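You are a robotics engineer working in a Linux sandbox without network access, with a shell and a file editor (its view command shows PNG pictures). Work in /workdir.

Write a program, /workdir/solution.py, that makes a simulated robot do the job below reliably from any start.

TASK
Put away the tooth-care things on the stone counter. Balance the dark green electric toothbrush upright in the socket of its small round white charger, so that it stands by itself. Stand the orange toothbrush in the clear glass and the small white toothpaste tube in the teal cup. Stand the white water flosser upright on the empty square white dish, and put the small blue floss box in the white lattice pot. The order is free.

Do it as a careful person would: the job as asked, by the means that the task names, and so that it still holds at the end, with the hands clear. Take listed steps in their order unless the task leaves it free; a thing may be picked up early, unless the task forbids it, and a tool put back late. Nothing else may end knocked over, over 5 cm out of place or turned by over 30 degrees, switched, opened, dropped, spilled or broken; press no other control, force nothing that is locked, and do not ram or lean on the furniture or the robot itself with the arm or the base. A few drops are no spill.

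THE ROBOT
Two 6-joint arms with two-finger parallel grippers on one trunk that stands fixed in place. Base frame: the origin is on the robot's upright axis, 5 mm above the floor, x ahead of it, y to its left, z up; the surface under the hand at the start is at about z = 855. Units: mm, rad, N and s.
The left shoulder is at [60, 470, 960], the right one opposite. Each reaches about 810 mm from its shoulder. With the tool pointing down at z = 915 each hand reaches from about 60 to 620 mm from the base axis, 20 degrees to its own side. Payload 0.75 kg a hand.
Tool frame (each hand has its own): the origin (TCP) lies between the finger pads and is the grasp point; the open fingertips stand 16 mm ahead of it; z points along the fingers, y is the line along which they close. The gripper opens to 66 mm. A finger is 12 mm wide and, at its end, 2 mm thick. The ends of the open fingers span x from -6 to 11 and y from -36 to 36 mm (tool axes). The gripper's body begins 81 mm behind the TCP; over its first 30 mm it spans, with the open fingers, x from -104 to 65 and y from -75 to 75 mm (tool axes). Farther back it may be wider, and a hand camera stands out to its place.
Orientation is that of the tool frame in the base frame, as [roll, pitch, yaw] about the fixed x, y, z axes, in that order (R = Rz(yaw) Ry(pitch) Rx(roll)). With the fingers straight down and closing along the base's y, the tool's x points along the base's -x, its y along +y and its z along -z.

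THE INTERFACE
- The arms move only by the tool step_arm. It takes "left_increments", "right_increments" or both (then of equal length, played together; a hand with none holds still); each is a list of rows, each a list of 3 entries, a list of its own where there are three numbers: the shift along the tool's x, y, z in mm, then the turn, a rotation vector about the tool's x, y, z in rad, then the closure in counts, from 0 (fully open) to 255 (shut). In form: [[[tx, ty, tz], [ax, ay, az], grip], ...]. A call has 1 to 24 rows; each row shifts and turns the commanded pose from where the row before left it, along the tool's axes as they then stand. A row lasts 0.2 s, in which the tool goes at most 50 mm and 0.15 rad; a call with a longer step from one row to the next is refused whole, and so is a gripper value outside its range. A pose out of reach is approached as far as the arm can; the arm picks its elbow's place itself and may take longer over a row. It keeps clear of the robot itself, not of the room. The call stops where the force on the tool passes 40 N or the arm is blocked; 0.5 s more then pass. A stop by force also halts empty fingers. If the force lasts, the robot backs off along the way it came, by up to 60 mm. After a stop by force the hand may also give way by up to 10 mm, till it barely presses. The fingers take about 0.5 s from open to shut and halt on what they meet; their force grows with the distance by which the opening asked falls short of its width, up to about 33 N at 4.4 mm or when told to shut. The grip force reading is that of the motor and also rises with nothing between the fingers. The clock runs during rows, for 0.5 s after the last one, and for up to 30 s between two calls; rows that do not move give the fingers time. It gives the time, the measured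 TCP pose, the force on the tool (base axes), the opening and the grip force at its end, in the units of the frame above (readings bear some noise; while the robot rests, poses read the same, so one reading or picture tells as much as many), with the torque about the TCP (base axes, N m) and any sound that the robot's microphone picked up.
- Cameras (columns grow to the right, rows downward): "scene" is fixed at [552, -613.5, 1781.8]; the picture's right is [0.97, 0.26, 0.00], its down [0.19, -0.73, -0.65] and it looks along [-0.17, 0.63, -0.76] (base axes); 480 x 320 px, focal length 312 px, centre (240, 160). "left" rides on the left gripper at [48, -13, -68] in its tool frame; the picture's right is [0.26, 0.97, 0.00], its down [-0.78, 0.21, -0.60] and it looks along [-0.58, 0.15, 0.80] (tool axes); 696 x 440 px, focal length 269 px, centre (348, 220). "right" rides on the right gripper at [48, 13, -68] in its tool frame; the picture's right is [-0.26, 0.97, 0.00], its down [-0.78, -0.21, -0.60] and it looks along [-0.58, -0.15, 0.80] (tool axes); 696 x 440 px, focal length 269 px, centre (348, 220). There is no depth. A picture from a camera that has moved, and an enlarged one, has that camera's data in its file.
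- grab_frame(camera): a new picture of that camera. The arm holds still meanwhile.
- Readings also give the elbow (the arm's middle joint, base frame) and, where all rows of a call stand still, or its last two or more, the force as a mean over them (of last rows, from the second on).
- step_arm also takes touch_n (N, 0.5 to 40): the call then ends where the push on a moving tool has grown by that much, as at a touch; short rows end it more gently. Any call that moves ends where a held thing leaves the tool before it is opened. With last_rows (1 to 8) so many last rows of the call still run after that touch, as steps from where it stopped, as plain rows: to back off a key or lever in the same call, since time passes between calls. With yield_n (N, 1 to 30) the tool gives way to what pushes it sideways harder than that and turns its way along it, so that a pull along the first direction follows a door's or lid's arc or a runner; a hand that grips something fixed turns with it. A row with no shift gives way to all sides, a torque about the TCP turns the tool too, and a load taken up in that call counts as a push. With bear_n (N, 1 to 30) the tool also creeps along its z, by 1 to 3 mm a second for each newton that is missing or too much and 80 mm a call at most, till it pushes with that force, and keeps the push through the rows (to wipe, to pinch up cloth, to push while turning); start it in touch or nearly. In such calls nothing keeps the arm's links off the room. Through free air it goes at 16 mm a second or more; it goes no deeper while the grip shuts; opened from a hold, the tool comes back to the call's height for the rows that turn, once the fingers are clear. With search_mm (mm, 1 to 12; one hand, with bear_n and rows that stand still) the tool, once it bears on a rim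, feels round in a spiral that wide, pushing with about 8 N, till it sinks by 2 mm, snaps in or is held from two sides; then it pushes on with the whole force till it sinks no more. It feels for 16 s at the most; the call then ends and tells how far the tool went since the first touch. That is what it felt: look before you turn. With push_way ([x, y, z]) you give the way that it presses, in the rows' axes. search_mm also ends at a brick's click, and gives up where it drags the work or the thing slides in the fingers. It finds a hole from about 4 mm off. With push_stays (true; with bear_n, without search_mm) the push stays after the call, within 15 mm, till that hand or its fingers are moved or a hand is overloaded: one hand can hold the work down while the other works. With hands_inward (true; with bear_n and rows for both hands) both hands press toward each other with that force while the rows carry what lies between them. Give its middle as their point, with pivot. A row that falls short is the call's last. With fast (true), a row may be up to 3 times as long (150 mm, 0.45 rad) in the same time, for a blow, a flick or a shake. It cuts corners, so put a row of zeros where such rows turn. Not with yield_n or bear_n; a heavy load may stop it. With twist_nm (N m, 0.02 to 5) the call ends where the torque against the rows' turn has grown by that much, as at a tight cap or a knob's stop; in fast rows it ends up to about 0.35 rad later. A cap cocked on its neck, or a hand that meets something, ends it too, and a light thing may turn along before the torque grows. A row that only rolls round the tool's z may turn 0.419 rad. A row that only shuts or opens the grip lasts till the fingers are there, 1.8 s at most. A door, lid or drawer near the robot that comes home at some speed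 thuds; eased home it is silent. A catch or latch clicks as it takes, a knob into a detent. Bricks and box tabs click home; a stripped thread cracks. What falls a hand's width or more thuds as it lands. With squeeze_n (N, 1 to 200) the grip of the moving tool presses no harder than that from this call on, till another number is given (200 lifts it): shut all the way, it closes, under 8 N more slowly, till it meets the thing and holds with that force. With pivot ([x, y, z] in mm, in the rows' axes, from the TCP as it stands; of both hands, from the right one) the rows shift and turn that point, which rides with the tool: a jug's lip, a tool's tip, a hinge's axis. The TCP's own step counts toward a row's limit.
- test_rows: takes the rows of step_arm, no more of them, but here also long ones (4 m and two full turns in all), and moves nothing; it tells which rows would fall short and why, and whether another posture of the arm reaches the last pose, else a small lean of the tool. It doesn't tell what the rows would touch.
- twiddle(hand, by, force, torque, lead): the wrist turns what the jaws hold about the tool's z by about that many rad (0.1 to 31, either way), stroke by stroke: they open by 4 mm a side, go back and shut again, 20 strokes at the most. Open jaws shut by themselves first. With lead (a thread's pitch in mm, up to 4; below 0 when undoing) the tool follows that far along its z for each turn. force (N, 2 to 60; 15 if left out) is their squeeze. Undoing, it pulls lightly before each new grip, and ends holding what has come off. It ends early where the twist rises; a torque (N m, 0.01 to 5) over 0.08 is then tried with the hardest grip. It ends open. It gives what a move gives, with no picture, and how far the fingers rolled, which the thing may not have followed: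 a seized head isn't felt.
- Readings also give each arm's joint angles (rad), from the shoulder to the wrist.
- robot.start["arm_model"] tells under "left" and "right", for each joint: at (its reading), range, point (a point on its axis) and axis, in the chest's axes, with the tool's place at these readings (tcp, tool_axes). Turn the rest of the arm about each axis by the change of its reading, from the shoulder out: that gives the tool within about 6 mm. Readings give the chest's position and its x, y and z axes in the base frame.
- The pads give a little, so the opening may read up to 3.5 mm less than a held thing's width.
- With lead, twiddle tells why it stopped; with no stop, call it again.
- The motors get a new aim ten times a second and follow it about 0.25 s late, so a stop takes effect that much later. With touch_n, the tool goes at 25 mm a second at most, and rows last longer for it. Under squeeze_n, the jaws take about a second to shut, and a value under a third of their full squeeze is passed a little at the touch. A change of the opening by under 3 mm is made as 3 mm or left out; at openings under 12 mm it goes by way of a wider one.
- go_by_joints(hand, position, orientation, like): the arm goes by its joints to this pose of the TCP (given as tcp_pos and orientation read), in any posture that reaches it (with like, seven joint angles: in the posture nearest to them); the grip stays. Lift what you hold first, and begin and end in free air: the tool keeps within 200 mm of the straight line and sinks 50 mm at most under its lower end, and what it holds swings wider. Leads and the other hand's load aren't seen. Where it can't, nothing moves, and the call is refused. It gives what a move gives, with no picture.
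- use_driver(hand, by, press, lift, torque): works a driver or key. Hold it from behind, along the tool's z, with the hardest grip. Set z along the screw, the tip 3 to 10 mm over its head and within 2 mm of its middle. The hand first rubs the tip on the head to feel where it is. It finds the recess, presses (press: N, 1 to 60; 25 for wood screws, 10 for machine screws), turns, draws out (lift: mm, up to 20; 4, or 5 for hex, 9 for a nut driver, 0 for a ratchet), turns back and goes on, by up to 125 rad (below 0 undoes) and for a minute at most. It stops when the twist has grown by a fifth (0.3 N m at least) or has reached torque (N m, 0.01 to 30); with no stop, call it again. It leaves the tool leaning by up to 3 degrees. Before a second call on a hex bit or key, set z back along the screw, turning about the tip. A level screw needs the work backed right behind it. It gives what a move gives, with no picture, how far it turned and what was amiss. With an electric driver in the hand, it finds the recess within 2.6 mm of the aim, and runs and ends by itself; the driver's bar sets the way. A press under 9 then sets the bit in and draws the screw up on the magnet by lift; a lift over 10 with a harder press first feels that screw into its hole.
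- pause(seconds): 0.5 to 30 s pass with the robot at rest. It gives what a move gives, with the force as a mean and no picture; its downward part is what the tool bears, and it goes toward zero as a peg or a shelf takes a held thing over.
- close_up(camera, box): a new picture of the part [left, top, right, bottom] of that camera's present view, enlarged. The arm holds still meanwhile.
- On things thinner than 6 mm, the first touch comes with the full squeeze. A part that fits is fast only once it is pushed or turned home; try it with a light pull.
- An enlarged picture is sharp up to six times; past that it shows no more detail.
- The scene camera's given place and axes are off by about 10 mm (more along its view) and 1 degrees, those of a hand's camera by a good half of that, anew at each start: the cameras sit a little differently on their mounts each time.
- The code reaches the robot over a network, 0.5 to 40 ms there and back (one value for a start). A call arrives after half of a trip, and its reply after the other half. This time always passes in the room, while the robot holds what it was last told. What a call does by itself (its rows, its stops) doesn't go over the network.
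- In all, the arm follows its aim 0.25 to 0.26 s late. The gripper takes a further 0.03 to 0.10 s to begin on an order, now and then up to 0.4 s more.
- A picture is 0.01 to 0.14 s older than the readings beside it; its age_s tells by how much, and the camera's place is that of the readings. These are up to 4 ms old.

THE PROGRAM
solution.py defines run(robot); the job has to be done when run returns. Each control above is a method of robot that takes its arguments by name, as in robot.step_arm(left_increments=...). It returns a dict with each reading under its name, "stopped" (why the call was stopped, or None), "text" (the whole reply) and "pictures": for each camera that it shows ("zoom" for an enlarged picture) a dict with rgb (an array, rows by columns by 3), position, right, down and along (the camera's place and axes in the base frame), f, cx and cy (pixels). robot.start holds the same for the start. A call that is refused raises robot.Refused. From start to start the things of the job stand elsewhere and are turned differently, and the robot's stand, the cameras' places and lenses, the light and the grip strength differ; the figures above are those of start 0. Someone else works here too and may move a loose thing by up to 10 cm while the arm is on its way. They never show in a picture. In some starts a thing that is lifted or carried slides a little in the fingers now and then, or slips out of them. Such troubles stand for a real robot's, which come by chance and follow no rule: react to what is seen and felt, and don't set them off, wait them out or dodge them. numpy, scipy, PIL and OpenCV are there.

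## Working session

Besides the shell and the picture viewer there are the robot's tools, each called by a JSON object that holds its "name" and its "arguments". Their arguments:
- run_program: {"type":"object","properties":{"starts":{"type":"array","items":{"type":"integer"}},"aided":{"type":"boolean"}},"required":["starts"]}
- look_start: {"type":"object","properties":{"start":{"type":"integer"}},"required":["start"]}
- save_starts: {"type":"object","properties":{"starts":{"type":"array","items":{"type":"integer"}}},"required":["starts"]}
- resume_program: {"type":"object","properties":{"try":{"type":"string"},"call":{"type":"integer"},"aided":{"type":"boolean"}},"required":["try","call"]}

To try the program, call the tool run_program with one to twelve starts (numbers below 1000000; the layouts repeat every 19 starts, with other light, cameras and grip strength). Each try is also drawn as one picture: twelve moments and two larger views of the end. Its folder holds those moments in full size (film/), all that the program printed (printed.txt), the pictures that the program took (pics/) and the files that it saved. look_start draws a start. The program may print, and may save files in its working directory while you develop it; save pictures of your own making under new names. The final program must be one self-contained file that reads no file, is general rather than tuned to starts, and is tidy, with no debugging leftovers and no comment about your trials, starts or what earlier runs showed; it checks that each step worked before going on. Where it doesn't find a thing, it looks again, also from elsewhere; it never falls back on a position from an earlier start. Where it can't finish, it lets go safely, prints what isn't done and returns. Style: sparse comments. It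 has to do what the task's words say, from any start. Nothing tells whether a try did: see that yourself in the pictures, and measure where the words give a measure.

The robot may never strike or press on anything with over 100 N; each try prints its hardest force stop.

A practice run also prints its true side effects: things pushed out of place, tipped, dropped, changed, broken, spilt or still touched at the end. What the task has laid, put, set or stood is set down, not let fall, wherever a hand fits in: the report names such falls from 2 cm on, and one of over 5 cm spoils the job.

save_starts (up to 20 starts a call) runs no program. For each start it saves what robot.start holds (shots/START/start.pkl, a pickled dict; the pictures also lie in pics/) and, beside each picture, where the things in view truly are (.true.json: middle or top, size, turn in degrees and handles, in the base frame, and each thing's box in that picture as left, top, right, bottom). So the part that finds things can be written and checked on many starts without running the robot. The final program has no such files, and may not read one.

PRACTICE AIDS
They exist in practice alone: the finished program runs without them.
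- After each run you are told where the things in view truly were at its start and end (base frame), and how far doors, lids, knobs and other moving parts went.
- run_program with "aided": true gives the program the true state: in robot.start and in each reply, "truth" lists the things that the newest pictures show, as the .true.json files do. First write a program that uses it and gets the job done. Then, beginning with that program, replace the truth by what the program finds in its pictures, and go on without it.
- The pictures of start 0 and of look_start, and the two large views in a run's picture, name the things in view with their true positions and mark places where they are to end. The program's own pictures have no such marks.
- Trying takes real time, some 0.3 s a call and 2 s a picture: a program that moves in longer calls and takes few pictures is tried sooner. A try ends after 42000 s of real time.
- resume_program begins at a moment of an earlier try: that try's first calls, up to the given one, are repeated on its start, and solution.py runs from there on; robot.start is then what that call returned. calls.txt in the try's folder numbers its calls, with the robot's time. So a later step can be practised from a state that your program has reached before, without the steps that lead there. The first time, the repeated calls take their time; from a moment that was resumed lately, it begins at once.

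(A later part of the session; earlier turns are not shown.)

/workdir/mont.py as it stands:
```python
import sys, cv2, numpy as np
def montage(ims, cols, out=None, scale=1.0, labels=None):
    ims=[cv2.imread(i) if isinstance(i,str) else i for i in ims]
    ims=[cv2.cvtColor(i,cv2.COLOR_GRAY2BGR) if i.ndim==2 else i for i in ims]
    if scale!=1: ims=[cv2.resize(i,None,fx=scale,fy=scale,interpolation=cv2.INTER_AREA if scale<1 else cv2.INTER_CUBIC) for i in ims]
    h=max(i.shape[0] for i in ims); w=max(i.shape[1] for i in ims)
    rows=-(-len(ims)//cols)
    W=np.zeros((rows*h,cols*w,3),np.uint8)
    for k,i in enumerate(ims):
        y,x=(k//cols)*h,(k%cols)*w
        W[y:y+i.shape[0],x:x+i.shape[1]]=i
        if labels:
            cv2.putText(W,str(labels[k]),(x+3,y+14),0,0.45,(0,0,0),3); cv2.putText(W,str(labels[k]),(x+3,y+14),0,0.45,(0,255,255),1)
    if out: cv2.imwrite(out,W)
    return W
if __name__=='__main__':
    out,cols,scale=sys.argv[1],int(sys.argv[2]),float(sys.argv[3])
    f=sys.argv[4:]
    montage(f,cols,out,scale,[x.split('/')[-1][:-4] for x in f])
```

```bash
cd /workdir && cat src/e_sight.py src/f_plan.py
```

```text
# ---------------------------------------------------------------- finding things in pictures

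def contour(thing, pose, view, others, step=3.):
    """The visible edge points of a thing in its own frame, and their normals in the picture."""
    points, normals = [], []
    for corners in [c for part in thing.parts for c in (part.points, *part.rims)]:
        u = view.project(apply(pose, corners))
        order = cv2.convexHull(u.astype(np.float32), returnPoints=False).ravel()
        order = np.r_[order, order[0]]
        sides = np.diff(u[order], axis=0)
        way = np.r_[0, np.cumsum(norm(sides, axis=1) + 1e-6)]
        length = way[-1] * abs(view.depth(apply(pose, corners)).mean()) / view.f
        at = np.linspace(0, way[-1], int(np.clip(length / step, 4, 150)), endpoint=False) + 1e-7
        points.append(np.stack([np.interp(at, way, c) for c in corners[order].T], 1))
        normals.append(unit(sides[np.searchsorted(way, at) - 1])[:, ::-1] * [1, -1])
    points, normals = np.concatenate(points), np.concatenate(normals)
    placed = apply(pose, points)
    seen = view.shows(placed)
    solids = [(part, pose) for part in thing.parts] + [(part, o.pose) for o in others for part in o.parts] + view.robot
    for part, T in solids:
        if seen.any():
            seen[seen] = ~part.hides((placed[seen] - T[:3, 3]) @ T[:3, :3], (view.T[:3, 3] - T[:3, 3]) @ T[:3, :3])
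    return points[seen], normals[seen], seen.mean()


def edge_strength(view, pixels, normals):
    """How much more the picture changes along the normals than across them, and the change in all."""
    a, b, total = np.moveaxis(sample(view.edges, pixels), -1, 0)
    x, y = np.moveaxis(normals, -1, 0)
    return a * (x * x - y * y) + b * 2 * x * y, total


def edge_match(view, pixels, normals):
    directed, total = edge_strength(view, pixels, normals)
    return directed / (total + view.noise)


class Sighting:
    """Pictures of the place where a thing is thought to be."""

    def __init__(self, thing, pose, views, others, cell, margin=25., most=8):
        self.thing, self.others = thing, [o for o in others if o is not thing and o.pose is not None]
        points = apply(pose, thing.points)
        worth = [contour(thing, pose, v, self.others, 10.)[2] * min(v.f * cell / v.depth(points).mean(), 1) ** .5
                 if v.shows(points).any() and v.depth(points).min() > 5 else 0 for v in views]
        self.views = [views[k].cut(points, margin, cell) for k in np.argsort(worth)[::-1][:most] if worth[k] > .04]

    def contours(self, pose, step=3.):
        found = [(view, *contour(self.thing, pose, view, self.others, step)) for view in self.views]
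        return [c for c in found if len(c[1]) > 3]

    def best_shift(self, pose, shifts, reluctance=0.):
        total, count = np.zeros(len(shifts)), 10
        for view, points, normals, _ in self.contours(pose, 6.):
            total += edge_match(view, view.project(apply(pose, points) + shifts[:, None]), normals).sum(1)
            count += len(points)
        scores = total / count - reluctance * norm(shifts, axis=1)
        return scores.max(), shifted(pose, shifts[scores.argmax()])

    def fit(self, pose, spread, reaches=(5., 2.5, 1.5), about=None):
        """Draws the outline onto the nearest edges; `spread` is the freedom of turn, shift and size in frame `about`."""
        about = frame(p=apply(pose, self.thing.middle)) if about is None else about
        inner, x = inv(about) @ pose, np.zeros(7)

        def posed(x):
            return nudged(about, x * spread) @ inner @ np.diag(np.r_[[1 + x[6] * spread[6]] * 3, 1])

        for reach in reaches:
            marks = []
            for view, points, normals, _ in self.contours(nudged(about, x * spread) @ inner):
                placed = apply(posed(x), points)
                cell = view.depth(placed).mean() / view.f
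                span = max(reach / cell, 1.8)
                steps = np.linspace(-span, span, 31)
                pixels = view.project(placed)
                directed, _ = edge_strength(view, pixels[:, None] + normals[:, None] * steps[:, None], normals[:, None])
                mid = directed[:, 1:-1]
                peak = (mid > directed[:, :-2]) & (mid >= directed[:, 2:]) & (mid > .5 * view.noise)
                merit = peak * (mid.clip(0) / (mid.clip(0) + 6 * view.noise)) ** .5 * (1 - .6 * (steps[1:-1] / span) ** 2)
                i = np.flatnonzero(merit.max(1) > 0)
                j = merit[i].argmax(1) + 1
                offset = steps[j] + peak_shift(*(directed[i, j + d] for d in (-1, 0, 1))) * span / 15
                marks.append((view, points[i], normals[i], pixels[i] + normals[i] * offset[:, None],
                              cell / np.hypot(.2 * reach, .4 * cell), merit[i, j - 1]))
            if not marks:
                break

            def misfit(x):
                T = posed(x)
                return np.concatenate([((view.project(apply(T, points)) - edge) * normals).sum(1) * weight
                                       for view, points, normals, edge, weight, _ in marks])
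            J = np.stack([misfit(x + d) - misfit(x) for d in .01 * np.eye(7)], 1) / .01
            for _ in range(4):
                r = misfit(x)
                w = .3 * np.concatenate([m[5] for m in marks]) / (1 + r * r / 4)
                x = x - np.linalg.solve((J.T * w) @ J + np.eye(7), (J.T * w) @ r + x)
        return nudged(about, x * spread) @ inner, 1 + x[6] * spread[6]

    def support(self, pose):
        """How well edges and colours bear the pose out (0 to 1), and how many whole outlines are in sight."""
        edges, colours, sight = [0.], [0.], 0.
        for view, points, normals, share in self.contours(pose):
            edges += edge_match(view, view.project(apply(pose, points)), normals).tolist()
            owner = np.argmin([part.distance(points) for part in self.thing.parts], 0)
            for k, part in enumerate(self.thing.parts):
                if part.colour and (owner == k).any():
                    inside = points[owner == k] + .4 * (part.middle - points[owner == k])
                    colours += sample(view.evidence(part.colour), view.project(apply(pose, inside))).tolist()
            sight += share
        return np.mean(edges) * min(1., (5 if self.thing.colour == 'white' else 2.5) * np.mean(colours)), sight


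def level_shifts(reach, step):
    return combinations(*[np.arange(-reach, reach + 1, step)] * 2, [0]).T


def freedom(thing, pose, shift=5., size=False):
    """The spread of a fit for a thing that rests on the counter."""
    standing = lean(pose) < .1
    tilt, rise = (1e-5, .3) if standing else (.06, 2.)
    yaw = 1e-5 if standing and not thing.symmetry else .15
    return np.array([tilt, tilt, yaw, shift, shift, rise, thing.size_spread if size else 1e-6])


class Area:
    """A box of the counter, cut into cells."""

    def __init__(self, z, low, high, cell):
        self.z, self.corner, self.cell = z, low, cell
        self.cells = grid(*(np.arange(a, b, cell) for a, b in zip(low, high)))
        self.shape = self.cells.shape[:2]

    def flat(self, view, image, height):
        return view.from_above(image, self.z + height, self.corner, self.shape, self.cell)

    def sharpness(self, view):
        distance = np.hypot(norm(self.cells - view.T[:2, 3], axis=-1), view.T[2, 3] - self.z)
        return (np.minimum(1.3 * view.f / distance, 1) ** 2).astype(np.float32)


def rim_scores(thing, views, area):
    score = np.zeros(area.shape, np.float32)
    for rim in thing.parts[-1].rims:
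        height, radius = rim[:, 2].max(), rim[:, 0].max()
        total, weight = np.zeros((*area.shape, 2), np.float32), np.zeros(area.shape, np.float32)
        for view in views:
            w = cv2.erode(area.flat(view, view.unblocked(), height), np.ones((7, 7))) * area.sharpness(view) ** 2
            if w.max() > .05:
                edges = edge_tensor(area.flat(view, view.rgb, height))
                total += edges[..., :2] * (w / (edges[..., 2] + 2e-4))[..., None]
                weight += w
        span = np.arange(-35, 36) * area.cell
        offsets = grid(span, span)[..., ::-1]
        ring = np.exp(-(norm(offsets, axis=-1) - radius) ** 2 / 4)
        for k, wave in enumerate((np.cos, np.sin)):
            score += cv2.filter2D(total[..., k] / (weight + .5), -1, ring * wave(2 * bearing(offsets)) / ring.sum())
    return score, np.broadcast_to(UPRIGHT, (*area.shape, 3, 3))


def colour_scores(thing, rests, views, area):
    """How far the thing's colours stand out from their surroundings at each cell, and at which turn."""
    heights, reach = np.array([5, 14, 28, 48, 70, 95, 130, 180]), int((thing.radius + 50) / area.cell)
    votes = {}
    for colour in {part.colour for part in thing.parts} - {None}:
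        total = np.zeros((len(heights), *area.shape, 2), np.float32)
        for view in views:
            free = view.unblocked()
            layers = blur(cv2.merge([view.evidence(colour) * free, free]), 1.)
            total += area.sharpness(view)[..., None] * np.array([area.flat(view, layers, h) for h in heights])
        votes[colour] = np.pad(total[..., 0] / (total[..., 1] + .05), ((0, 0), (reach, reach), (reach, reach)), 'edge')

    def mean_vote(colour, points):
        ij = (points[:, :2] / area.cell).round().astype(int) + reach
        levels = np.abs(points[:, 2:] - heights).argmin(1)
        return sum(votes[colour][k, i:, j:][:area.shape[0], :area.shape[1]] for (i, j), k in zip(ij, levels)) / len(ij)

    cloud = np.random.default_rng(0).uniform(thing.points.min(0) - 25, thing.points.max(0) + 25, (20000, 3))
    around = cloud[np.abs(outside_by(planes_of(thing.points), cloud) - 18) < 6][:80]
    inside = {c: cloud[np.min([p.distance(cloud) for p in thing.parts if p.colour == c], 0) < 0][:40] for c in votes}
    best, attitudes = np.zeros(area.shape), np.zeros((*area.shape, 3, 3))
    for rest in rests:
        alike = thing.symmetry if rest is UPRIGHT else 1
        for yaw in np.arange(0, 360 / alike, 20 if rest is UPRIGHT else 8) if alike else [0]:
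            T = thing.resting(rot_z(rad(yaw)) @ rest, 0, 0, 0)
            beside = apply(T, around)
            beside = beside[(beside[:, 2] > -8) & (beside[:, 2] < apply(T, thing.points)[:, 2].max() + 8)]
            score = np.prod([(mean_vote(c, apply(T, inside[c])) - (.7 if c == 'white' else 1.5) * mean_vote(c, beside)
                              ).clip(0) + .01 for c in votes], 0)
            attitudes[score > best] = T[:3, :3]
            best = np.maximum(best, score)
    return best, attitudes


def likely_poses(thing, rests, views, others, z, low, high):
    rimmed = thing.parts[-1].rims
    area = Area(z, low - thing.radius, high + thing.radius, 1.5 if rimmed else 4.)
    score, attitudes = rim_scores(thing, views, area) if rimmed else colour_scores(thing, rests, views, area)
    score[((area.cells < low) | (area.cells > high)).any(-1)] = -1
    for other in others:
        room = .35 * (np.ptp(other.points[:, 1]) + np.ptp(thing.points[:, 1]))
        score[norm(area.cells - other.place[:2], axis=-1) < room] = -1
    for _ in range(12 if thing.colour == 'white' else 5):
        at = np.unravel_index(score.argmax(), score.shape)
        if score[at] > 0:
            yield thing.resting(attitudes[at], *area.cells[at], z)
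        score[norm(area.cells - area.cells[at], axis=-1) < 30] = -1


def search(thing, rests, views, others, z, low, high, measure=False):
    """The best supported resting pose within a box of the counter, as (support, pose, form, scale)."""
    shifts = level_shifts(18, 2)
    others, rough = [o for o in others if o is not thing and o.pose is not None], []
    for pose in likely_poses(thing, rests, views, others, z, low, high):
        sighting = Sighting(thing, pose, views, others, 1.5, 45.)
        yaws = [-8, -4, 0, 4, 8] if lean(pose) > .1 else np.arange(0, 360 / thing.symmetry, 15) if thing.symmetry else [0]
        pivot = frame(p=apply(pose, thing.middle))
        _, pose = max((sighting.best_shift(pivot @ frame(rot_z(rad(yaw))) @ inv(pivot) @ pose, shifts) for yaw in yaws),
                      key=lambda found: found[0])
        if all(norm(o.place - apply(pose, thing.middle)) > 25 for o in others):
            rough.append((sighting.support(pose)[0], pose))
    found, (form, scale) = [], (thing.form, thing.scale)
    for _, pose in sorted(rough, key=lambda r: -r[0])[:3]:
        sighting = Sighting(thing, pose, views, others, .8)
        for each in thing.forms if measure else [form]:
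            for quarter in range(4 if len(thing.forms) > 1 else 1):
                fitted = pose @ frame(rot_z(quarter * np.pi / 2))
                thing.shape_as(each, scale)
                for reaches in (5., 3.), (2., 1.5):
                    fitted, grown = sighting.fit(fitted, freedom(thing, pose, size=measure), reaches)
                    thing.shape_as(each, thing.scale * grown)
                support, sight = sighting.support(fitted)
                oddity = ((thing.scale - 1) / (thing.size_spread + .03)) ** 2
                found.append((support * min(1., 2 * sight) - .03 * oddity, fitted, each, thing.scale))
    thing.shape_as(form, scale)
    return max(found, key=lambda f: f[0], default=(0., None, form, scale))


# ---------------------------------------------------------------- planning

def strewn(points, step):
    """Points about `step` apart on the surface of a convex body."""
    hull = ConvexHull(points)
    weights = np.array([(i, j, 20 - i - j) for i in range(21) for j in range(21 - i)]) / 20
    cloud = np.r_[points[hull.vertices], (weights @ points[hull.simplices]).reshape(-1, 3)]
    return cloud[np.unique((cloud / step).round(), axis=0, return_index=True)[1]]


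HAND_POINTS = np.concatenate([strewn(part.points, 17) for part in HAND_PARTS])
FINGER_POINTS = strewn(finger(1), 7)
FOREARM_POINTS = rings(*[(z, 36) for z in range(120, 331, 35)], sides=6)
APPROACH, LIFT, LOW_CLUTTER, HIGH_CLUTTER = 55., 25., 32., 160.
Plan = collections.namedtuple('Plan', 'cost arm grasp width holder goal')


def finger_points(opening):
    one = FINGER_POINTS + np.multiply.outer(opening, [0, .5, 0])[..., None, :]
    return np.concatenate([one, one * [1, -1, 1]], -2)


def surface_points(thing):
    return np.concatenate([strewn(part.points, 9) for part in thing.parts])


def wide_open(width):
    return np.minimum(width + 24, FULL_OPENING)


def ajar(width):
    return np.minimum(width + 5, FULL_OPENING)


def squeezed(gap, least, ample):
    return np.where(gap < least, np.inf, 3 * ((ample - gap).clip(0) / (ample - least)) ** 2)


class Room:
    """What the arms keep clear of. Whatever lies beyond the things of the job is taken to be tall."""

    def __init__(self, z, things, arms, views):
        self.z, self.things, self.arms = z, things, arms
        self.area = area = Area(z, np.array([100, -900]), np.array([960, 900]), 4.)
        votes = np.zeros((*area.shape, 2), np.float32)
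        for view in views:
            free = view.unblocked()
            stony = norm(chroma(blur(view.rgb, 1.)) - view.tint, axis=-1) < .13
            layers = blur(cv2.merge([stony * (view.rgb[..., 0] > 45) * free, free]), 1.)
            votes += area.flat(view, layers, 0) * area.sharpness(view)[..., None]
        covered = (votes[..., 0] < .3 * (votes[..., 1] + .02)).astype(np.uint8)
        for thing in self.placed():
            covered[self.inside(apply(thing.pose, thing.points)) > -14] = 0
        covered = cv2.morphologyEx(covered, cv2.MORPH_OPEN, np.ones((3, 3), np.uint8))
        self.bare = cv2.distanceTransform(1 - covered, cv2.DIST_L2, 5) * area.cell
        self.among = self.inside([thing.place for thing in self.placed()])
        patches = cv2.connectedComponents(covered)[1]
        covered[np.isin(patches, patches[:45])] = 0
        self.from_low = cv2.distanceTransform(1 - covered, cv2.DIST_L2, 5) * area.cell
        places = np.array([thing.place for thing in self.placed()])
        self.from_high = 60 + self.inside(np.r_[places, places * [.6, 0, 1] - [0, 900, 0], places * [.6, 0, 1] + [0, 900, 0]])
        self.wall = max(places[:, 1].max() + 200, 630)

    def inside(self, points):
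        return -outside_by(planes_of(swollen(np.multiply(points, [1, 1, 0]), 1) * [1, 1, 1e5]),
                           np.dstack([self.area.cells, np.zeros(self.area.shape)]))

    def placed(self, *but):
        return [thing for thing in self.things if thing.pose is not None and thing not in but]

    def gap(self, points, things):
        """For each set of points, its least distance from the things."""
        low, high = points.min(-2), points.max(-2)
        gap = np.full(points.shape[:-2], 30.)
        for thing in things:
            corners = apply(thing.pose, thing.points)
            near = ((low < corners.max(0) + 30) & (high > corners.min(0) - 30)).all(-1)
            if near.any():
                gap[near] = np.minimum(gap[near], thing.distance(points[near]).min(-1))
        return gap

    def cells(self, points):
        ij = ((points[..., :2] - self.area.corner) / self.area.cell).astype(int).clip(0, np.subtract(self.area.shape, 1))
        return ij[..., 0], ij[..., 1]

    def clutter_gap(self, points):
        at, height = self.cells(points), points[..., 2] - self.z
        return np.minimum(np.maximum(self.from_low[at], height - LOW_CLUTTER),
                          np.maximum(self.from_high[at], height - HIGH_CLUTTER)).min(-1)

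    def frame_gap(self, arm, points):
        """The least distance from the counter, the wall and the arm's own base."""
        base = np.maximum(norm(points[..., :2] - arm.shoulder[:2], axis=-1) - 100, points[..., 2] - arm.shoulder[2] - 90)
        return np.min([points[..., 2] - self.z, self.wall - points[..., 1], base], (0, -1))

    def arm_gap(self, arm, points):
        other = self.arms[1 - self.arms.index(arm)]
        hand = apply(other.pose, [[0, 0, -80], [0, 0, -HAND]])
        return norm(points[..., ::5, None, :] - hand, axis=-1).min((-2, -1)) - 115

    def crowding(self, arm, ways, opening, close, load=None):
        """The cost of each row of tool poses. The fingers may come very near the thing `close`."""
        hand, fingers = apply(ways, HAND_POINTS), apply(ways, finger_points(opening)[..., None, :, :])
        others = self.placed(close, load)
        close = [close] if close else []
        cost = (squeezed(np.minimum(self.gap(hand, others), self.frame_gap(arm, hand)), 6, 28)
                + squeezed(self.gap(hand, close), 6, 20) + squeezed(self.gap(fingers, others), 3, 20)
                + squeezed(self.gap(fingers, close), 1, 7) + (10 - self.clutter_gap(hand)).clip(0) / 10)
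        return cost.max(-1)


def strain(arm, ways):
    """The cost of the postures for each row of tool poses."""
    q, spare = arm.posture(ways)
    swing = np.abs(np.diff(q, axis=-2)).max((-2, -1))
    cost = 12 * (.3 - spare.min(-1)).clip(0) ** 2 + swing ** 2 + .03 * (q[..., 0, 3::2] ** 2).sum(-1)
    return np.where((spare.min(-1) > 0) & (swing < 1.2), cost, np.inf)


def seated(goal, holder, height=0.):
    """A goal as a pose in the room; without a holder it is one already."""
    return shifted(goal, height * UP + (holder.pose[:3, 3] + holder.floor * UP if holder else 0))


def rise(thing, poses, holder):
    """How far the thing has to be lifted from these poses to be clear of the holder."""
    lowest = apply(poses, thing.points)[..., 2].min(-1)
    return np.maximum(holder.pose[2, 3] + holder.rim * holder.scale + 16 - lowest, LIFT) if holder else LIFT + 0 * lowest


def way_out(T, height):
    """The poses by which the open hand leaves: back along the fingers, but straight up out of a deep holder."""
    out = np.where(np.asarray(height)[..., None] > 0, unit(UP - .5 * T[..., :3, 2]), -T[..., :3, 2])
    return [shifted(T, out * share * APPROACH) for share in (.25, .5, 1)]


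def picks(room, arm, thing):
    grasps, widths, costs = thing.grasps()
    T = thing.pose @ grasps
    sunk = (room.z + 1 - apply(T, finger_points(wide_open(widths)))[..., 2].min(-1)).clip(0)
    T = shifted(T, sunk[:, None] * UP)
    ways = np.stack([backed(T, APPROACH), backed(T, APPROACH / 2), T, shifted(T, LIFT * UP)], 1)
    costs = costs + strain(arm, ways) + np.where(sunk < 3, sunk / 5, np.inf)
    ok = np.flatnonzero(np.isfinite(costs))
    costs[ok] += room.crowding(arm, ways[ok, :3], wide_open(widths[ok]), thing)
    return [Plan(costs[k], arm, inv(thing.pose) @ T[k], widths[k], None, None) for k in np.argsort(costs) if costs[k] < np.inf]


def puts(room, thing, plans, holder, goals, costs):
    """Completes the plans by a goal each, the cheapest first."""
    poses, options, ready = seated(goals, holder), [], []
    heights = rise(thing, poses, holder)[:, None] * UP
    for plan in plans:
        T = poses @ plan.grasp
        ways = np.stack([shifted(T, heights), shifted(T, heights / 2), T, *way_out(T, depth_in(holder, T))], 1)
        swing = np.abs(plan.arm.posture(ways[:, 0])[0] - plan.arm.posture(thing.pose @ plan.grasp)[0]).max(-1)
        least = plan.cost + costs + strain(plan.arm, ways) + np.where(swing < 3, swing ** 2 / 8, np.inf)
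        ok = np.flatnonzero(np.isfinite(least))
        tight = squeezed(room.gap(apply(T[ok], finger_points(ajar(plan.width))), [holder] if holder else []), 1, 7)
        options += [(least[k] + t, least[k], plan, goals[k], ways[k]) for k, t in zip(ok, tight) if t < np.inf]
    for count, (bound, cost, plan, goal, way) in enumerate(sorted(options, key=lambda option: option[0])):
        while ready and ready[0].cost <= bound + count / 300:
            yield ready.pop(0)
        cost += room.crowding(plan.arm, way, ajar(plan.width), holder, thing)
        if cost < np.inf:
            ready = sorted(ready + [plan._replace(cost=cost, holder=holder, goal=goal)], key=lambda p: p.cost)
    yield from ready


def depth_in(holder, T):
    return holder.pose[2, 3] + holder.rim + 10 - T[..., 2, 3] if holder else 0 * T[..., 2, 3]


def free_poses(room, thing, rests):
    """Resting poses on a few roomy spots of the counter, and their costs."""
    space = np.min([room.bare * 2, room.among * 3 + 200, np.full(room.area.shape, 150)]
                   + [norm(room.area.cells - other.place[:2], axis=-1) for other in room.placed(thing)], 0)
    space -= norm(room.area.cells - thing.place[:2], axis=-1) / 12
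    poses = []
    for _ in range(4):
        spot = room.area.cells[np.unravel_index(space.argmax(), space.shape)]
        space[norm(room.area.cells - spot, axis=-1) < 70] = -np.inf
        poses += [thing.resting(rot_z(rad(yaw)) @ rest, *spot, room.z) for rest in rests for yaw in ALL_ROUND[::2]]
    poses = np.array(poses)
    points = apply(poses, surface_points(thing))
    gap = np.minimum(room.gap(points, room.placed(thing)), room.bare[room.cells(points)].min(1))
    return poses, squeezed(gap, 12, 30) + norm(apply(poses, [thing.middle])[:, 0] - thing.place, axis=1) / 300


def direct_plan(room, thing, holder):
    return next(puts(room, thing, [p for arm in room.arms for p in picks(room, arm, thing)], holder, *thing.goals()), None)


def detour(room, thing, holder):
    """A move to a free spot from where the thing can be taken better; its cost includes the rest of the way."""
    start, options = thing.pose, []
    grips = [p for arm in room.arms for p in picks(room, arm, thing)]
    for rest in thing.rests:
        firsts = itertools.islice(puts(room, thing, grips, None, *free_poses(room, thing, [rest])), 400)
        distinct = {plan.goal.tobytes(): plan for plan in reversed(list(firsts))}
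        for first in sorted(distinct.values(), key=lambda plan: plan.cost)[:14]:
            thing.pose = first.goal
            second = direct_plan(room, thing, holder)
            thing.pose = start
            options.append(first._replace(cost=first.cost + 4 + (second.cost if second else 50)))
    return min(options, key=lambda plan: plan.cost, default=None)


def joint_line(arm, a, b, level=None):
    """Postures from a to b, or None; `level` is a direction in the tool frame that keeps pointing up."""
    Q = np.linspace(a, b, int(np.abs((b - a) * [1, 1, .8, .4, .4, .3]).max() / .025) + 2)
    if level is None:
        return Q
    T = arm.tool(Q)
    tilt = np.cross(T[:, :3, :3] @ level, UP)
    T[:, :3, :3] = turns(tilt - np.linspace(tilt[0], tilt[-1], len(T))) @ T[:, :3, :3]
    Q, spare = arm.posture(T)
    return Q if spare.min() > -.03 and np.abs(np.diff(Q, axis=0)).max() < .25 and norm(tilt, axis=1).max() < .7 else None


def route(room, arm, goal, opening, load=None, grasp=None):
    """A clear way to the posture `goal`, found among a few dozen postures on the way, or None."""
    start, rng = arm.q, np.random.default_rng(0)
    ends = arm.tool(np.array([start, goal]))
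    own = np.r_[HAND_POINTS, finger_points(opening)]
    level = None
    if load:
        own = np.r_[own, apply(inv(grasp), surface_points(load))]
        level = grasp[2, :3] if lean(ends @ inv(grasp)).max() < .4 else None

    def gaps(Q):
        _, fore, T = arm.links(Q, arm.base())
        points = np.concatenate([apply(T, own), apply(fore, FOREARM_POINTS)], 1)
        return (np.c_[room.gap(points, room.placed(load)), room.frame_gap(arm, points) + 5, room.clutter_gap(points) + 10,
                      room.arm_gap(arm, points)],
                norm(T[:, None, :3, 3] - ends[:, :3, 3], axis=-1))

    at_ends = gaps(np.array([start, goal]))[0]

    def clear(Q, margin):
        gap, distances = gaps(Q)
        return (gap > np.minimum((at_ends - 2 + margin / 150 * distances[..., None]).min(1), margin)).all(1)

    share = rng.uniform(-.3, 1.3, (150, 1)).clip(0, 1)
    T = arm.tool(start + share * (goal - start))
    if level is not None:
        T[:, :3, :3] = turns(np.cross(T[:, :3, :3] @ level, UP)) @ T[:, :3, :3]
    offsets = rng.uniform([-200, -120, 0], [30, 120, 260], (150, 3)) * rng.uniform(.15, 1, (150, 1))
    offsets[::3, :2] = 0
    Q, spare = arm.posture(shifted(T, offsets))
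    for margin in (24, 14, 7):
        nodes = np.r_[[start, goal], Q[(spare > 0) & clear(Q, margin)]]
        places = arm.tool(nodes)[:, :3, 3]
        lengths = norm(places[:, None] - places, axis=-1) + 60 * norm(nodes[:, None] - nodes, axis=-1) + 40
        lines = {}
        while len(lines) < 250:
            before = dijkstra(lengths, indices=1, return_predecessors=True)[1]
            if before[0] < 0:
                break
            i, way = 0, []
            while i != 1:
                j = before[i]
                if (i, j) not in lines:
                    line = joint_line(arm, nodes[i], nodes[j], level)
                    lines[i, j] = line if line is not None and clear(line, margin).all() else None
                if lines[i, j] is None:
                    lengths[i, j] = lengths[j, i] = np.inf
                    lengths[max(i, j)] += 10
                    break
                way.append(lines[i, j])
                i = j
            else:
                return np.concatenate(way)
    return None
```

```bash
cd /workdir && cat src/g_rig.py; cat dev/spy.py dev/off.py lg.sh build.sh
```

```text
# ---------------------------------------------------------------- moving and looking

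SWEEP = np.array([[.99, -.35, 1.67, -.12, 1.26, .21], [.65, -.1, 1.41, -.08, 1.32, -1.17], [-.16, .42, .91, 1., 1.65, -2.7],
                  [-.33, .23, 1.08, .78, 1.81, -2.2], [-.3, -.52, 1.72, .38, 1.66, -.7], [-.14, -.6, 1.83, .38, 1.53, .81],
                  [-.09, -.5, 1.81, .99, 1.42, 1.49], [1.31, -.36, 1.63, -.5, 1.49, 2.38]])
HOME = np.array([0, -.4, 1.6, 0, 1.6, 0])


class Setback(Exception):
    """A step did not work out."""


def closure(opening):
    return int(round(255 * (1 - opening / FULL_OPENING)))


def paced(arm, Q, speed):
    """One posture for each row along the path Q, easing in and out; `speed` is in mm a row."""
    places = arm.tool(Q)[:, :3, 3]
    steps = np.maximum(norm(np.diff(places, axis=0), axis=1), 220 * norm(np.diff(Q, axis=0), axis=1)) / speed
    way = np.r_[0, np.cumsum(steps + 1e-9)]
    count = int(way[-1] + min(way[-1], 2)) + 1
    rate = np.minimum(np.minimum(np.arange(count), np.arange(count)[::-1]) + .7, 2.5)
    return np.stack([np.interp(np.cumsum(rate) / rate.sum() * way[-1], way, q) for q in Q.T], 1)


class Rig:
    def __init__(self, robot):
        self.robot = robot
        self.arms = [Arm(name, robot.start) for name in ('left', 'right')]
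        self.scene = View(robot.start['pictures']['scene'], self.arms)
        self.stone, self.tints, self.calibration = None, {}, {}

    def other(self, arm):
        return self.arms[1 - self.arms.index(arm)]

    def play(self, postures, **options):
        """Sends rows of motor angles, for one arm or both."""
        rows = {}
        for arm, targets in postures.items():
            rows[arm], T = [], arm.reading(arm.aim)
            for target in targets:
                for step in between(T, arm.reading(arm.aim_at(target)), 49, .148):
                    D, T = inv(T) @ step, step
                    rows[arm].append([D[:3, 3].tolist(), turn_vector(D[:3, :3]).tolist(), arm.closure])
        count = max(map(len, rows.values()))
        for arm, own in rows.items():
            own += [[[0, 0, 0], [0, 0, 0], arm.closure]] * (count - len(own))
        for first in range(0, count, 24):
            reply = self.robot.step_arm(**{arm.name + '_increments': own[first:first + 24] for arm, own in rows.items()},
                                        **options)
            self.read(reply)
            if reply['stopped']:
                for arm in rows:
                    arm.assume_at_rest()
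                    arm.aligned = False
                raise Setback(reply['stopped'])

    def read(self, reply):
        for arm in self.arms:
            arm.update(reply)

    def follow(self, paths, speed=32., **options):
        self.play({arm: paced(arm, np.r_[[arm.target + arm.offset], Q[1:]], speed) - arm.offset
                   for arm, Q in paths.items()}, **options)

    def swing(self, goals):
        self.follow({arm: joint_line(arm, arm.q, q) for arm, q in goals.items()})

    def slide(self, arm, *poses, speed=9., **options):
        way = [arm.tool(arm.target + arm.offset)]
        for T in poses:
            way += between(way[-1], T, 3, .02)
        Q, spare = arm.posture(np.array(way))
        if spare.min() < -.1 or np.abs(np.diff(Q, axis=0)).max() > .3:
            raise Setback('out of reach')
        self.follow({arm: Q}, speed, **options)

    def settle(self, arm, within=1.5, point=(0, 0, 0), rounds=4):
        """Makes up for what the joints fall short by, for a point given in the tool frame."""
        for _ in range(rounds):
            at = apply(arm.pose, point)
            miss = apply(arm.tool(arm.target + arm.offset), point) - at
            if norm(miss) < within:
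                break
            J = (apply(arm.tool(arm.q + 1e-4 * np.eye(6)[:3]), [point])[:, 0] - at).T / 1e-4
            steps = np.linalg.solve(J.T @ J + 3000 * np.eye(3), J.T @ miss).clip(-.012, .012)
            for j in np.flatnonzero(np.abs(steps) * norm(J, axis=0) > .35 * norm(miss)):
                arm.trim[int(arm.drag[j] > 0), j] += .8 * steps[j]
                arm.drag[j] = np.sign(steps[j])
            self.play({arm: [arm.target]})

    def grip(self, arm, opening, squeeze=200.):
        arm.closure = closure(opening)
        self.play({arm: [arm.target] * 2}, squeeze_n=squeeze)

    def realign(self, arm):
        """Makes the commanded pose a known one again, as is needed after a stop."""
        T = arm.reading(arm.aim)
        self.read(self.robot.go_by_joints(hand=arm.name, position=T[:3, 3].tolist(), like=np.insert(arm.aim, 2, 0).tolist(),
                                          orientation=Rotation.from_matrix(T[:3, :3]).as_euler('xyz').tolist()))
        arm.aligned = True

    def enlarged(self, view, low, high):
        picture = self.robot.close_up(camera=view.arm.name if view.arm else 'scene',
                                      box=np.r_[low, high].astype(float).tolist())['pictures']['zoom']
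        part = View(picture, self.arms, view.arm)
        part.T, part.tint = view.T, view.tint
        return part

    def close_up(self, view, points, margin=30.):
        u = view.project(points) + .5
        needed = np.ptp(u, axis=0) + 2 * margin * view.f / view.depth(points).mean()
        half = view.size / 2 * np.clip((needed / view.size).max(), 1 / 6, 1)
        middle = np.clip((u.min(0) + u.max(0)) / 2, half, view.size - half)
        return self.enlarged(view, middle - half, middle + half)

    def overview(self):
        """The scene camera's view of the counter, four times enlarged."""
        whole = View(self.robot.start['pictures']['scene'], self.arms)
        (w, h), counter = whole.size, grid(range(260, 960, 20), range(-900, 900, 20), (855, 1100)).reshape(-1, 3)
        whole.rgb = np.zeros((4 * h, 4 * w, 3), np.uint8)
        whole.f, whole.centre, whole.T, whole.tint = 4 * whole.f, 4 * whole.centre + 1.5, self.scene.T, self.scene.tint
        for i, j in np.unique(self.scene.project(counter[self.scene.shows(counter)]) * 4 // (w, h), axis=0).astype(int):
            corner = np.array([i * w, j * h]) / 4
            whole.rgb[j * h:(j + 1) * h, i * w:(i + 1) * w] = self.enlarged(self.scene, corner, corner + (w / 4, h / 4)).rgb
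        return whole

    def hand_view(self, arm):
        """A new picture; the stone in it also corrects the arm's joint offsets."""
        view = View(self.robot.grab_frame(camera=arm.name)['pictures'][arm.name], self.arms, arm)
        if self.stone:
            view.tint = self.tints[arm]
            found = self.stone.locate(view) or self.stone.locate(view, (True, False), 8., .03)
            if found:
                def errors(x):
                    return self.calibration[arm] + np.r_[x * rad([.1, .15, .15, .3, .3, .3]), np.zeros(12)]
                pixels, points = found
                weight = min(1., np.sqrt(40 / len(points)))
                arm.errors = errors(least_squares(
                    lambda x: np.r_[weight * (view.project(points, arm.camera(view.motors, errors(x))) - pixels).ravel(), x],
                    np.zeros(6), loss='soft_l1').x)
                view.T = arm.camera(view.motors, arm.errors)
            view.found = found
        return view

    def look(self, *spots):
        """Both hands' views, and close-ups of each set of points from all cameras."""
        wide = [self.hand_view(arm) for arm in self.arms]
        groups = []
        for points in spots:
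            groups.append([])
            for view in wide + [self.scene]:
                if view.shows(points).any():
                    far = view.depth(points).min() > .5 * view.f
                    groups[-1].append(self.close_up(view, points) if far else view)
        return wide, groups

    def survey(self, x=320., z=1200., spots=(450, 270, 90)):
        views = []
        for left, right in zip(spots, spots[::-1]):
            self.swing({arm: arm.posture(frame(pointing(0, rad(62)), [x, y, z]))[0]
                        for arm, y in zip(self.arms, (left, -right))})
            views += map(self.hand_view, self.arms)
        self.swing({arm: HOME for arm in self.arms})
        return views

    def calibrate(self):
        overview, views = self.overview(), []
        for arm in self.arms:
            arm.closure = 245
        for motors in SWEEP:
            self.swing({arm: motors for arm in self.arms})
            views += map(self.hand_view, self.arms)
        self.swing({arm: HOME for arm in self.arms})
        views += self.survey()
        self.stone, placed = calibrate(overview, self.scene.T, 855., self.arms, views)
        spots = grid(range(430, 600, 12), range(-500, 500, 12), [self.stone.z]).reshape(-1, 3)
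        seen = collections.defaultdict(list)
        for view in [overview] + views:
            u, v = view.project(spots[view.shows(spots)]).astype(int).T
            seen[view.arm].append(chroma(view.rgb[v, u][view.smooth_stone()[v, u] > 0]))
        self.tints = {camera: np.median(np.concatenate(tints), 0) for camera, tints in seen.items()}
        for view in [overview, self.scene] + views:
            view.tint = self.tints[view.arm]
        self.scene.T = overview.T
        self.calibration = {arm: arm.errors for arm in self.arms}
        return [overview] + placed




import time, pickle, traceback, os
np.set_printoptions(linewidth=200,suppress=True,precision=1)
TNAMES={Cup:'rinsing cup',ElectricBrush:'electric toothbrush',OrangeBrush:'toothbrush',FlossBox:'dental floss box',Flosser:'water flosser',Pot:'lattice pot',Dish:'tablet dish',Tube:'toothpaste tube',Charger:'toothbrush charger',Glass:'tooth glass'}
class Spy:
    def __init__(s,robot):
        s.r=robot; s.start=robot.start; s.Refused=robot.Refused; s.n=0; s.t=0; s.truth={}; s.f=open('log.txt','w'); s.t0=time.time(); s.k=0; s.rep=open('replies.pkl','wb'); pickle.dump(robot.start,s.rep); os.makedirs('fits',exist_ok=True)
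    def __getattr__(s,name):
        def call(**kw):
            try: r=getattr(s.r,name)(**kw)
            except s.Refused as e:
                pickle.dump((name,str(e)),s.rep); note('REFUSED',name,str(e)[:200]); raise
            s.n+=1; s.t=r.get('time',s.t)
            s.truth.update({t['name']:t for t in r.get('truth',[])})
            pickle.dump((name,{**r,'truth':None,'pictures':{c:{**p,'rgb':None} for c,p in r.get('pictures',{}).items()}}),s.rep); s.rep.flush()
            if r.get('stopped') or 'sound' in r.get('text','') or 'heard' in r.get('text',''): note('TEXT',r.get('stopped'),[l for l in r['text'].split('\n') if not l.startswith(('left_','right_','chest','time'))])
            return r
        return call
def note(tag,*a):
    s=SPY; txt=a
    if a and isinstance(a[0],Thing) and len(a)>2 and isinstance(a[2],list):
        t,pose,views=a[:3]; T=s.truth.get(TNAMES[type(t)]); s.k+=1
        old=t.pose if t.pose is not None else pose
        txt=['#%d'%s.k,t.name,apply(pose,t.middle),'moved',apply(pose,t.middle)-apply(old,t.middle),'%.1f°'%np.degrees(apart(pose,old)[1]),'lean %.1f'%np.degrees(lean(pose)),'foot %.1f'%(apply(pose,t.points)[:,2].min()-JOB.rig.stone.z),*a[3:]]
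        if T: txt+=['| true',apply(pose,t.middle)-T.get('centre',T.get('top')),T.get('tilt'),T.get('foot_top_z',[0])[0]]
        ims=[]
        for v,P,N,_ in Sighting(t,pose,views,JOB.things,.3,20,3).contours(pose,2.):
            k=260/v.size.max(); im=cv2.resize(v.rgb,None,fx=k,fy=k,interpolation=cv2.INTER_AREA).clip(0,255).astype(np.uint8)[:260,:260]
            for u in (v.project(apply(pose,P))+.5)*k: im[min(int(u[1]),im.shape[0]-1),min(int(u[0]),im.shape[1]-1)]=(255,0,0)
            ims.append(np.pad(im,((0,260-im.shape[0]),(0,2),(0,0))))
        if ims: cv2.imwrite('fits/%03d_%s.png'%(s.k,tag),np.hstack(ims)[...,::-1])
    print('%d %.0fs r%.0f'%(s.n,s.t,time.time()-s.t0),tag,*['%.2f'%x if isinstance(x,(float,np.floating)) else x for x in txt],file=s.f,flush=True)
def wrap(cls,name,after):
    f=getattr(cls,name)
    def g(self,*a,**k):
        n=SPY.n; r=f(self,*a,**k); after(self,r,SPY.n-n,*a,**k); return r
    setattr(cls,name,g)
def _err(a): return (a.pose-a.tool(a.target+a.offset))[:3,3]
wrap(Rig,'play',lambda s,r,n,p,**k: s.stone and [note('   play',a.name[0],len(p[a]),a.pose[:3,3].round(),'err',_err(a),'jerr',1e3*(a.motors-a.target),'lead',1e3*(a.aim-a.motors)[:3],'drag',a.drag[:3],'q',np.round(a.motors*100).astype(int),'w',a.opening) for a in p])
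wrap(Rig,'hand_view',lambda s,v,n,a: s.stone and note('   view',a.name[0],len(v.found[0]) if getattr(v,'found',0) else 0,(a.pose-a.links(a.motors+s.calibration[a][:6],a.base())[2])[:3,3]))
_init=Tracker.__init__
def _i(self,*a):
    global JOB; JOB=self; _init(self,*a)
Tracker.__init__=_i
_run=run
def run(robot):
    global SPY; SPY=Spy(robot)
    try: _run(SPY)
    except Exception: note('EXC',traceback.format_exc()); raise
    finally: note('end')
import pickle,json,sys,time,os,glob
sys.path.insert(0,'/workdir')
from mont import montage
for f in sorted(glob.glob('/workdir/src/*.py')): exec(compile(open(f).read(),f,'exec'))
np.set_printoptions(linewidth=200,suppress=True,precision=2)
cv2.setNumThreads(1)
RUNS={int(d.split('start')[1]):d for d in glob.glob('/workdir/runs/00[678]_start*')}
def show(ims,cols,out='/workdir/v/a.png',scale=1.,labels=None):
    montage([np.ascontiguousarray(i[...,::-1]) if i.ndim==3 else i for i in ims],cols,out,scale,labels)
def cal(d,cache=True):
    if cache and os.path.exists(d+'/cal2.pkl'): return pickle.load(open(d+'/cal2.pkl','rb'))
    L=pickle.load(open(d+'/log.pkl','rb'))
    A={n:Arm(n,L['start']) for n in('left','right')}; arms=list(A.values()); views=[]
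    ov=View(L['mosaic'],arms)
    for n,r,p,*z in L['sweep']+L['shots']:
        for a in arms: a.update(r)
        views.append(View(p,arms,A[n])); views[-1].zooms=z[0] if z else {}
    stone,placed=calibrate(ov,ov.T.copy(),855.,arms,views)
    P=grid(np.arange(430,600,12),np.arange(-500,500,12),[stone.z]).reshape(-1,3)
    for a in arms+[None]:
        vs=[v for v in views+[ov] if v.arm is a]; c=[]
        for v in vs:
            u=v.project(P[v.shows(P)]).astype(int); u=u[v.smooth_stone()[u[:,1],u[:,0]]>0]; c.append(chroma(v.rgb[u[:,1],u[:,0]]))
        for v in vs: v.tint=np.median(np.concatenate(c),0)
    ov.zooms=L['scene']; zooms={}
    for v in views+[ov]:
        v.__dict__.pop('stone',None)
        for n,p in v.__dict__.pop('zooms').items():
            w=View(p,arms,v.arm); w.T=v.T; w.tint=v.tint; w.motors=v.motors; w.states=v.states if v.arm else views[-1].states
            zooms.setdefault(n,[]).append(w)
    out=(L['truth'],arms,ov,stone,views,zooms)
    pickle.dump(out,open(d+'/cal2.pkl','wb'))
    return out
NAMES={Cup:'rinsing cup',ElectricBrush:'electric toothbrush',OrangeBrush:'toothbrush',FlossBox:'dental floss box',Flosser:'water flosser',Pot:'lattice pot',Dish:'tablet dish',Tube:'toothpaste tube',Charger:'toothbrush charger',Glass:'tooth glass'}
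def overlay(thing,pose,views,others=(),px=300,n=6):
    S=Sighting(thing,pose,views,others,.3,15,n); ims=[]
    for v,P,N,_ in S.contours(pose,2.):
        k=px/v.size.max(); im=cv2.resize(v.rgb,None,fx=k,fy=k,interpolation=cv2.INTER_CUBIC).clip(0,255).astype(np.uint8)
        for u in (v.project(apply(pose,P))+.5)*k: im[min(int(u[1]),im.shape[0]-1),min(int(u[0]),im.shape[1]-1)]=(255,0,0)
        ims.append(im)
    return ims+[np.zeros((8,8,3),np.uint8)]*(n-len(ims))
#!/bin/bash
# lg.sh run start [from-pattern] [n]
grep -v "   play\|   view\|discover" /workdir/runs/$1_start$2/log.txt | awk -v p="${3:-.}" '$0~p{f=1} f' | cut -d' ' -f1,4- | tr -s ' ' | sed 's/electric toothbrush/EL/;s/orange toothbrush/OR/;s/toothpaste tube/TU/;s/water flosser/FL/;s/floss box/BOX/;s/\[ /[/g;s/np.float64//g' | cut -c1-${W:-170} | head -${4:-60}
#!/bin/bash
# concatenates src (+ dev extras) into solution.py
cd /workdir; cat src/*.py "$@" > solution.py; python3 -c "import ast;ast.parse(open('solution.py').read())" && wc -l solution.py
```

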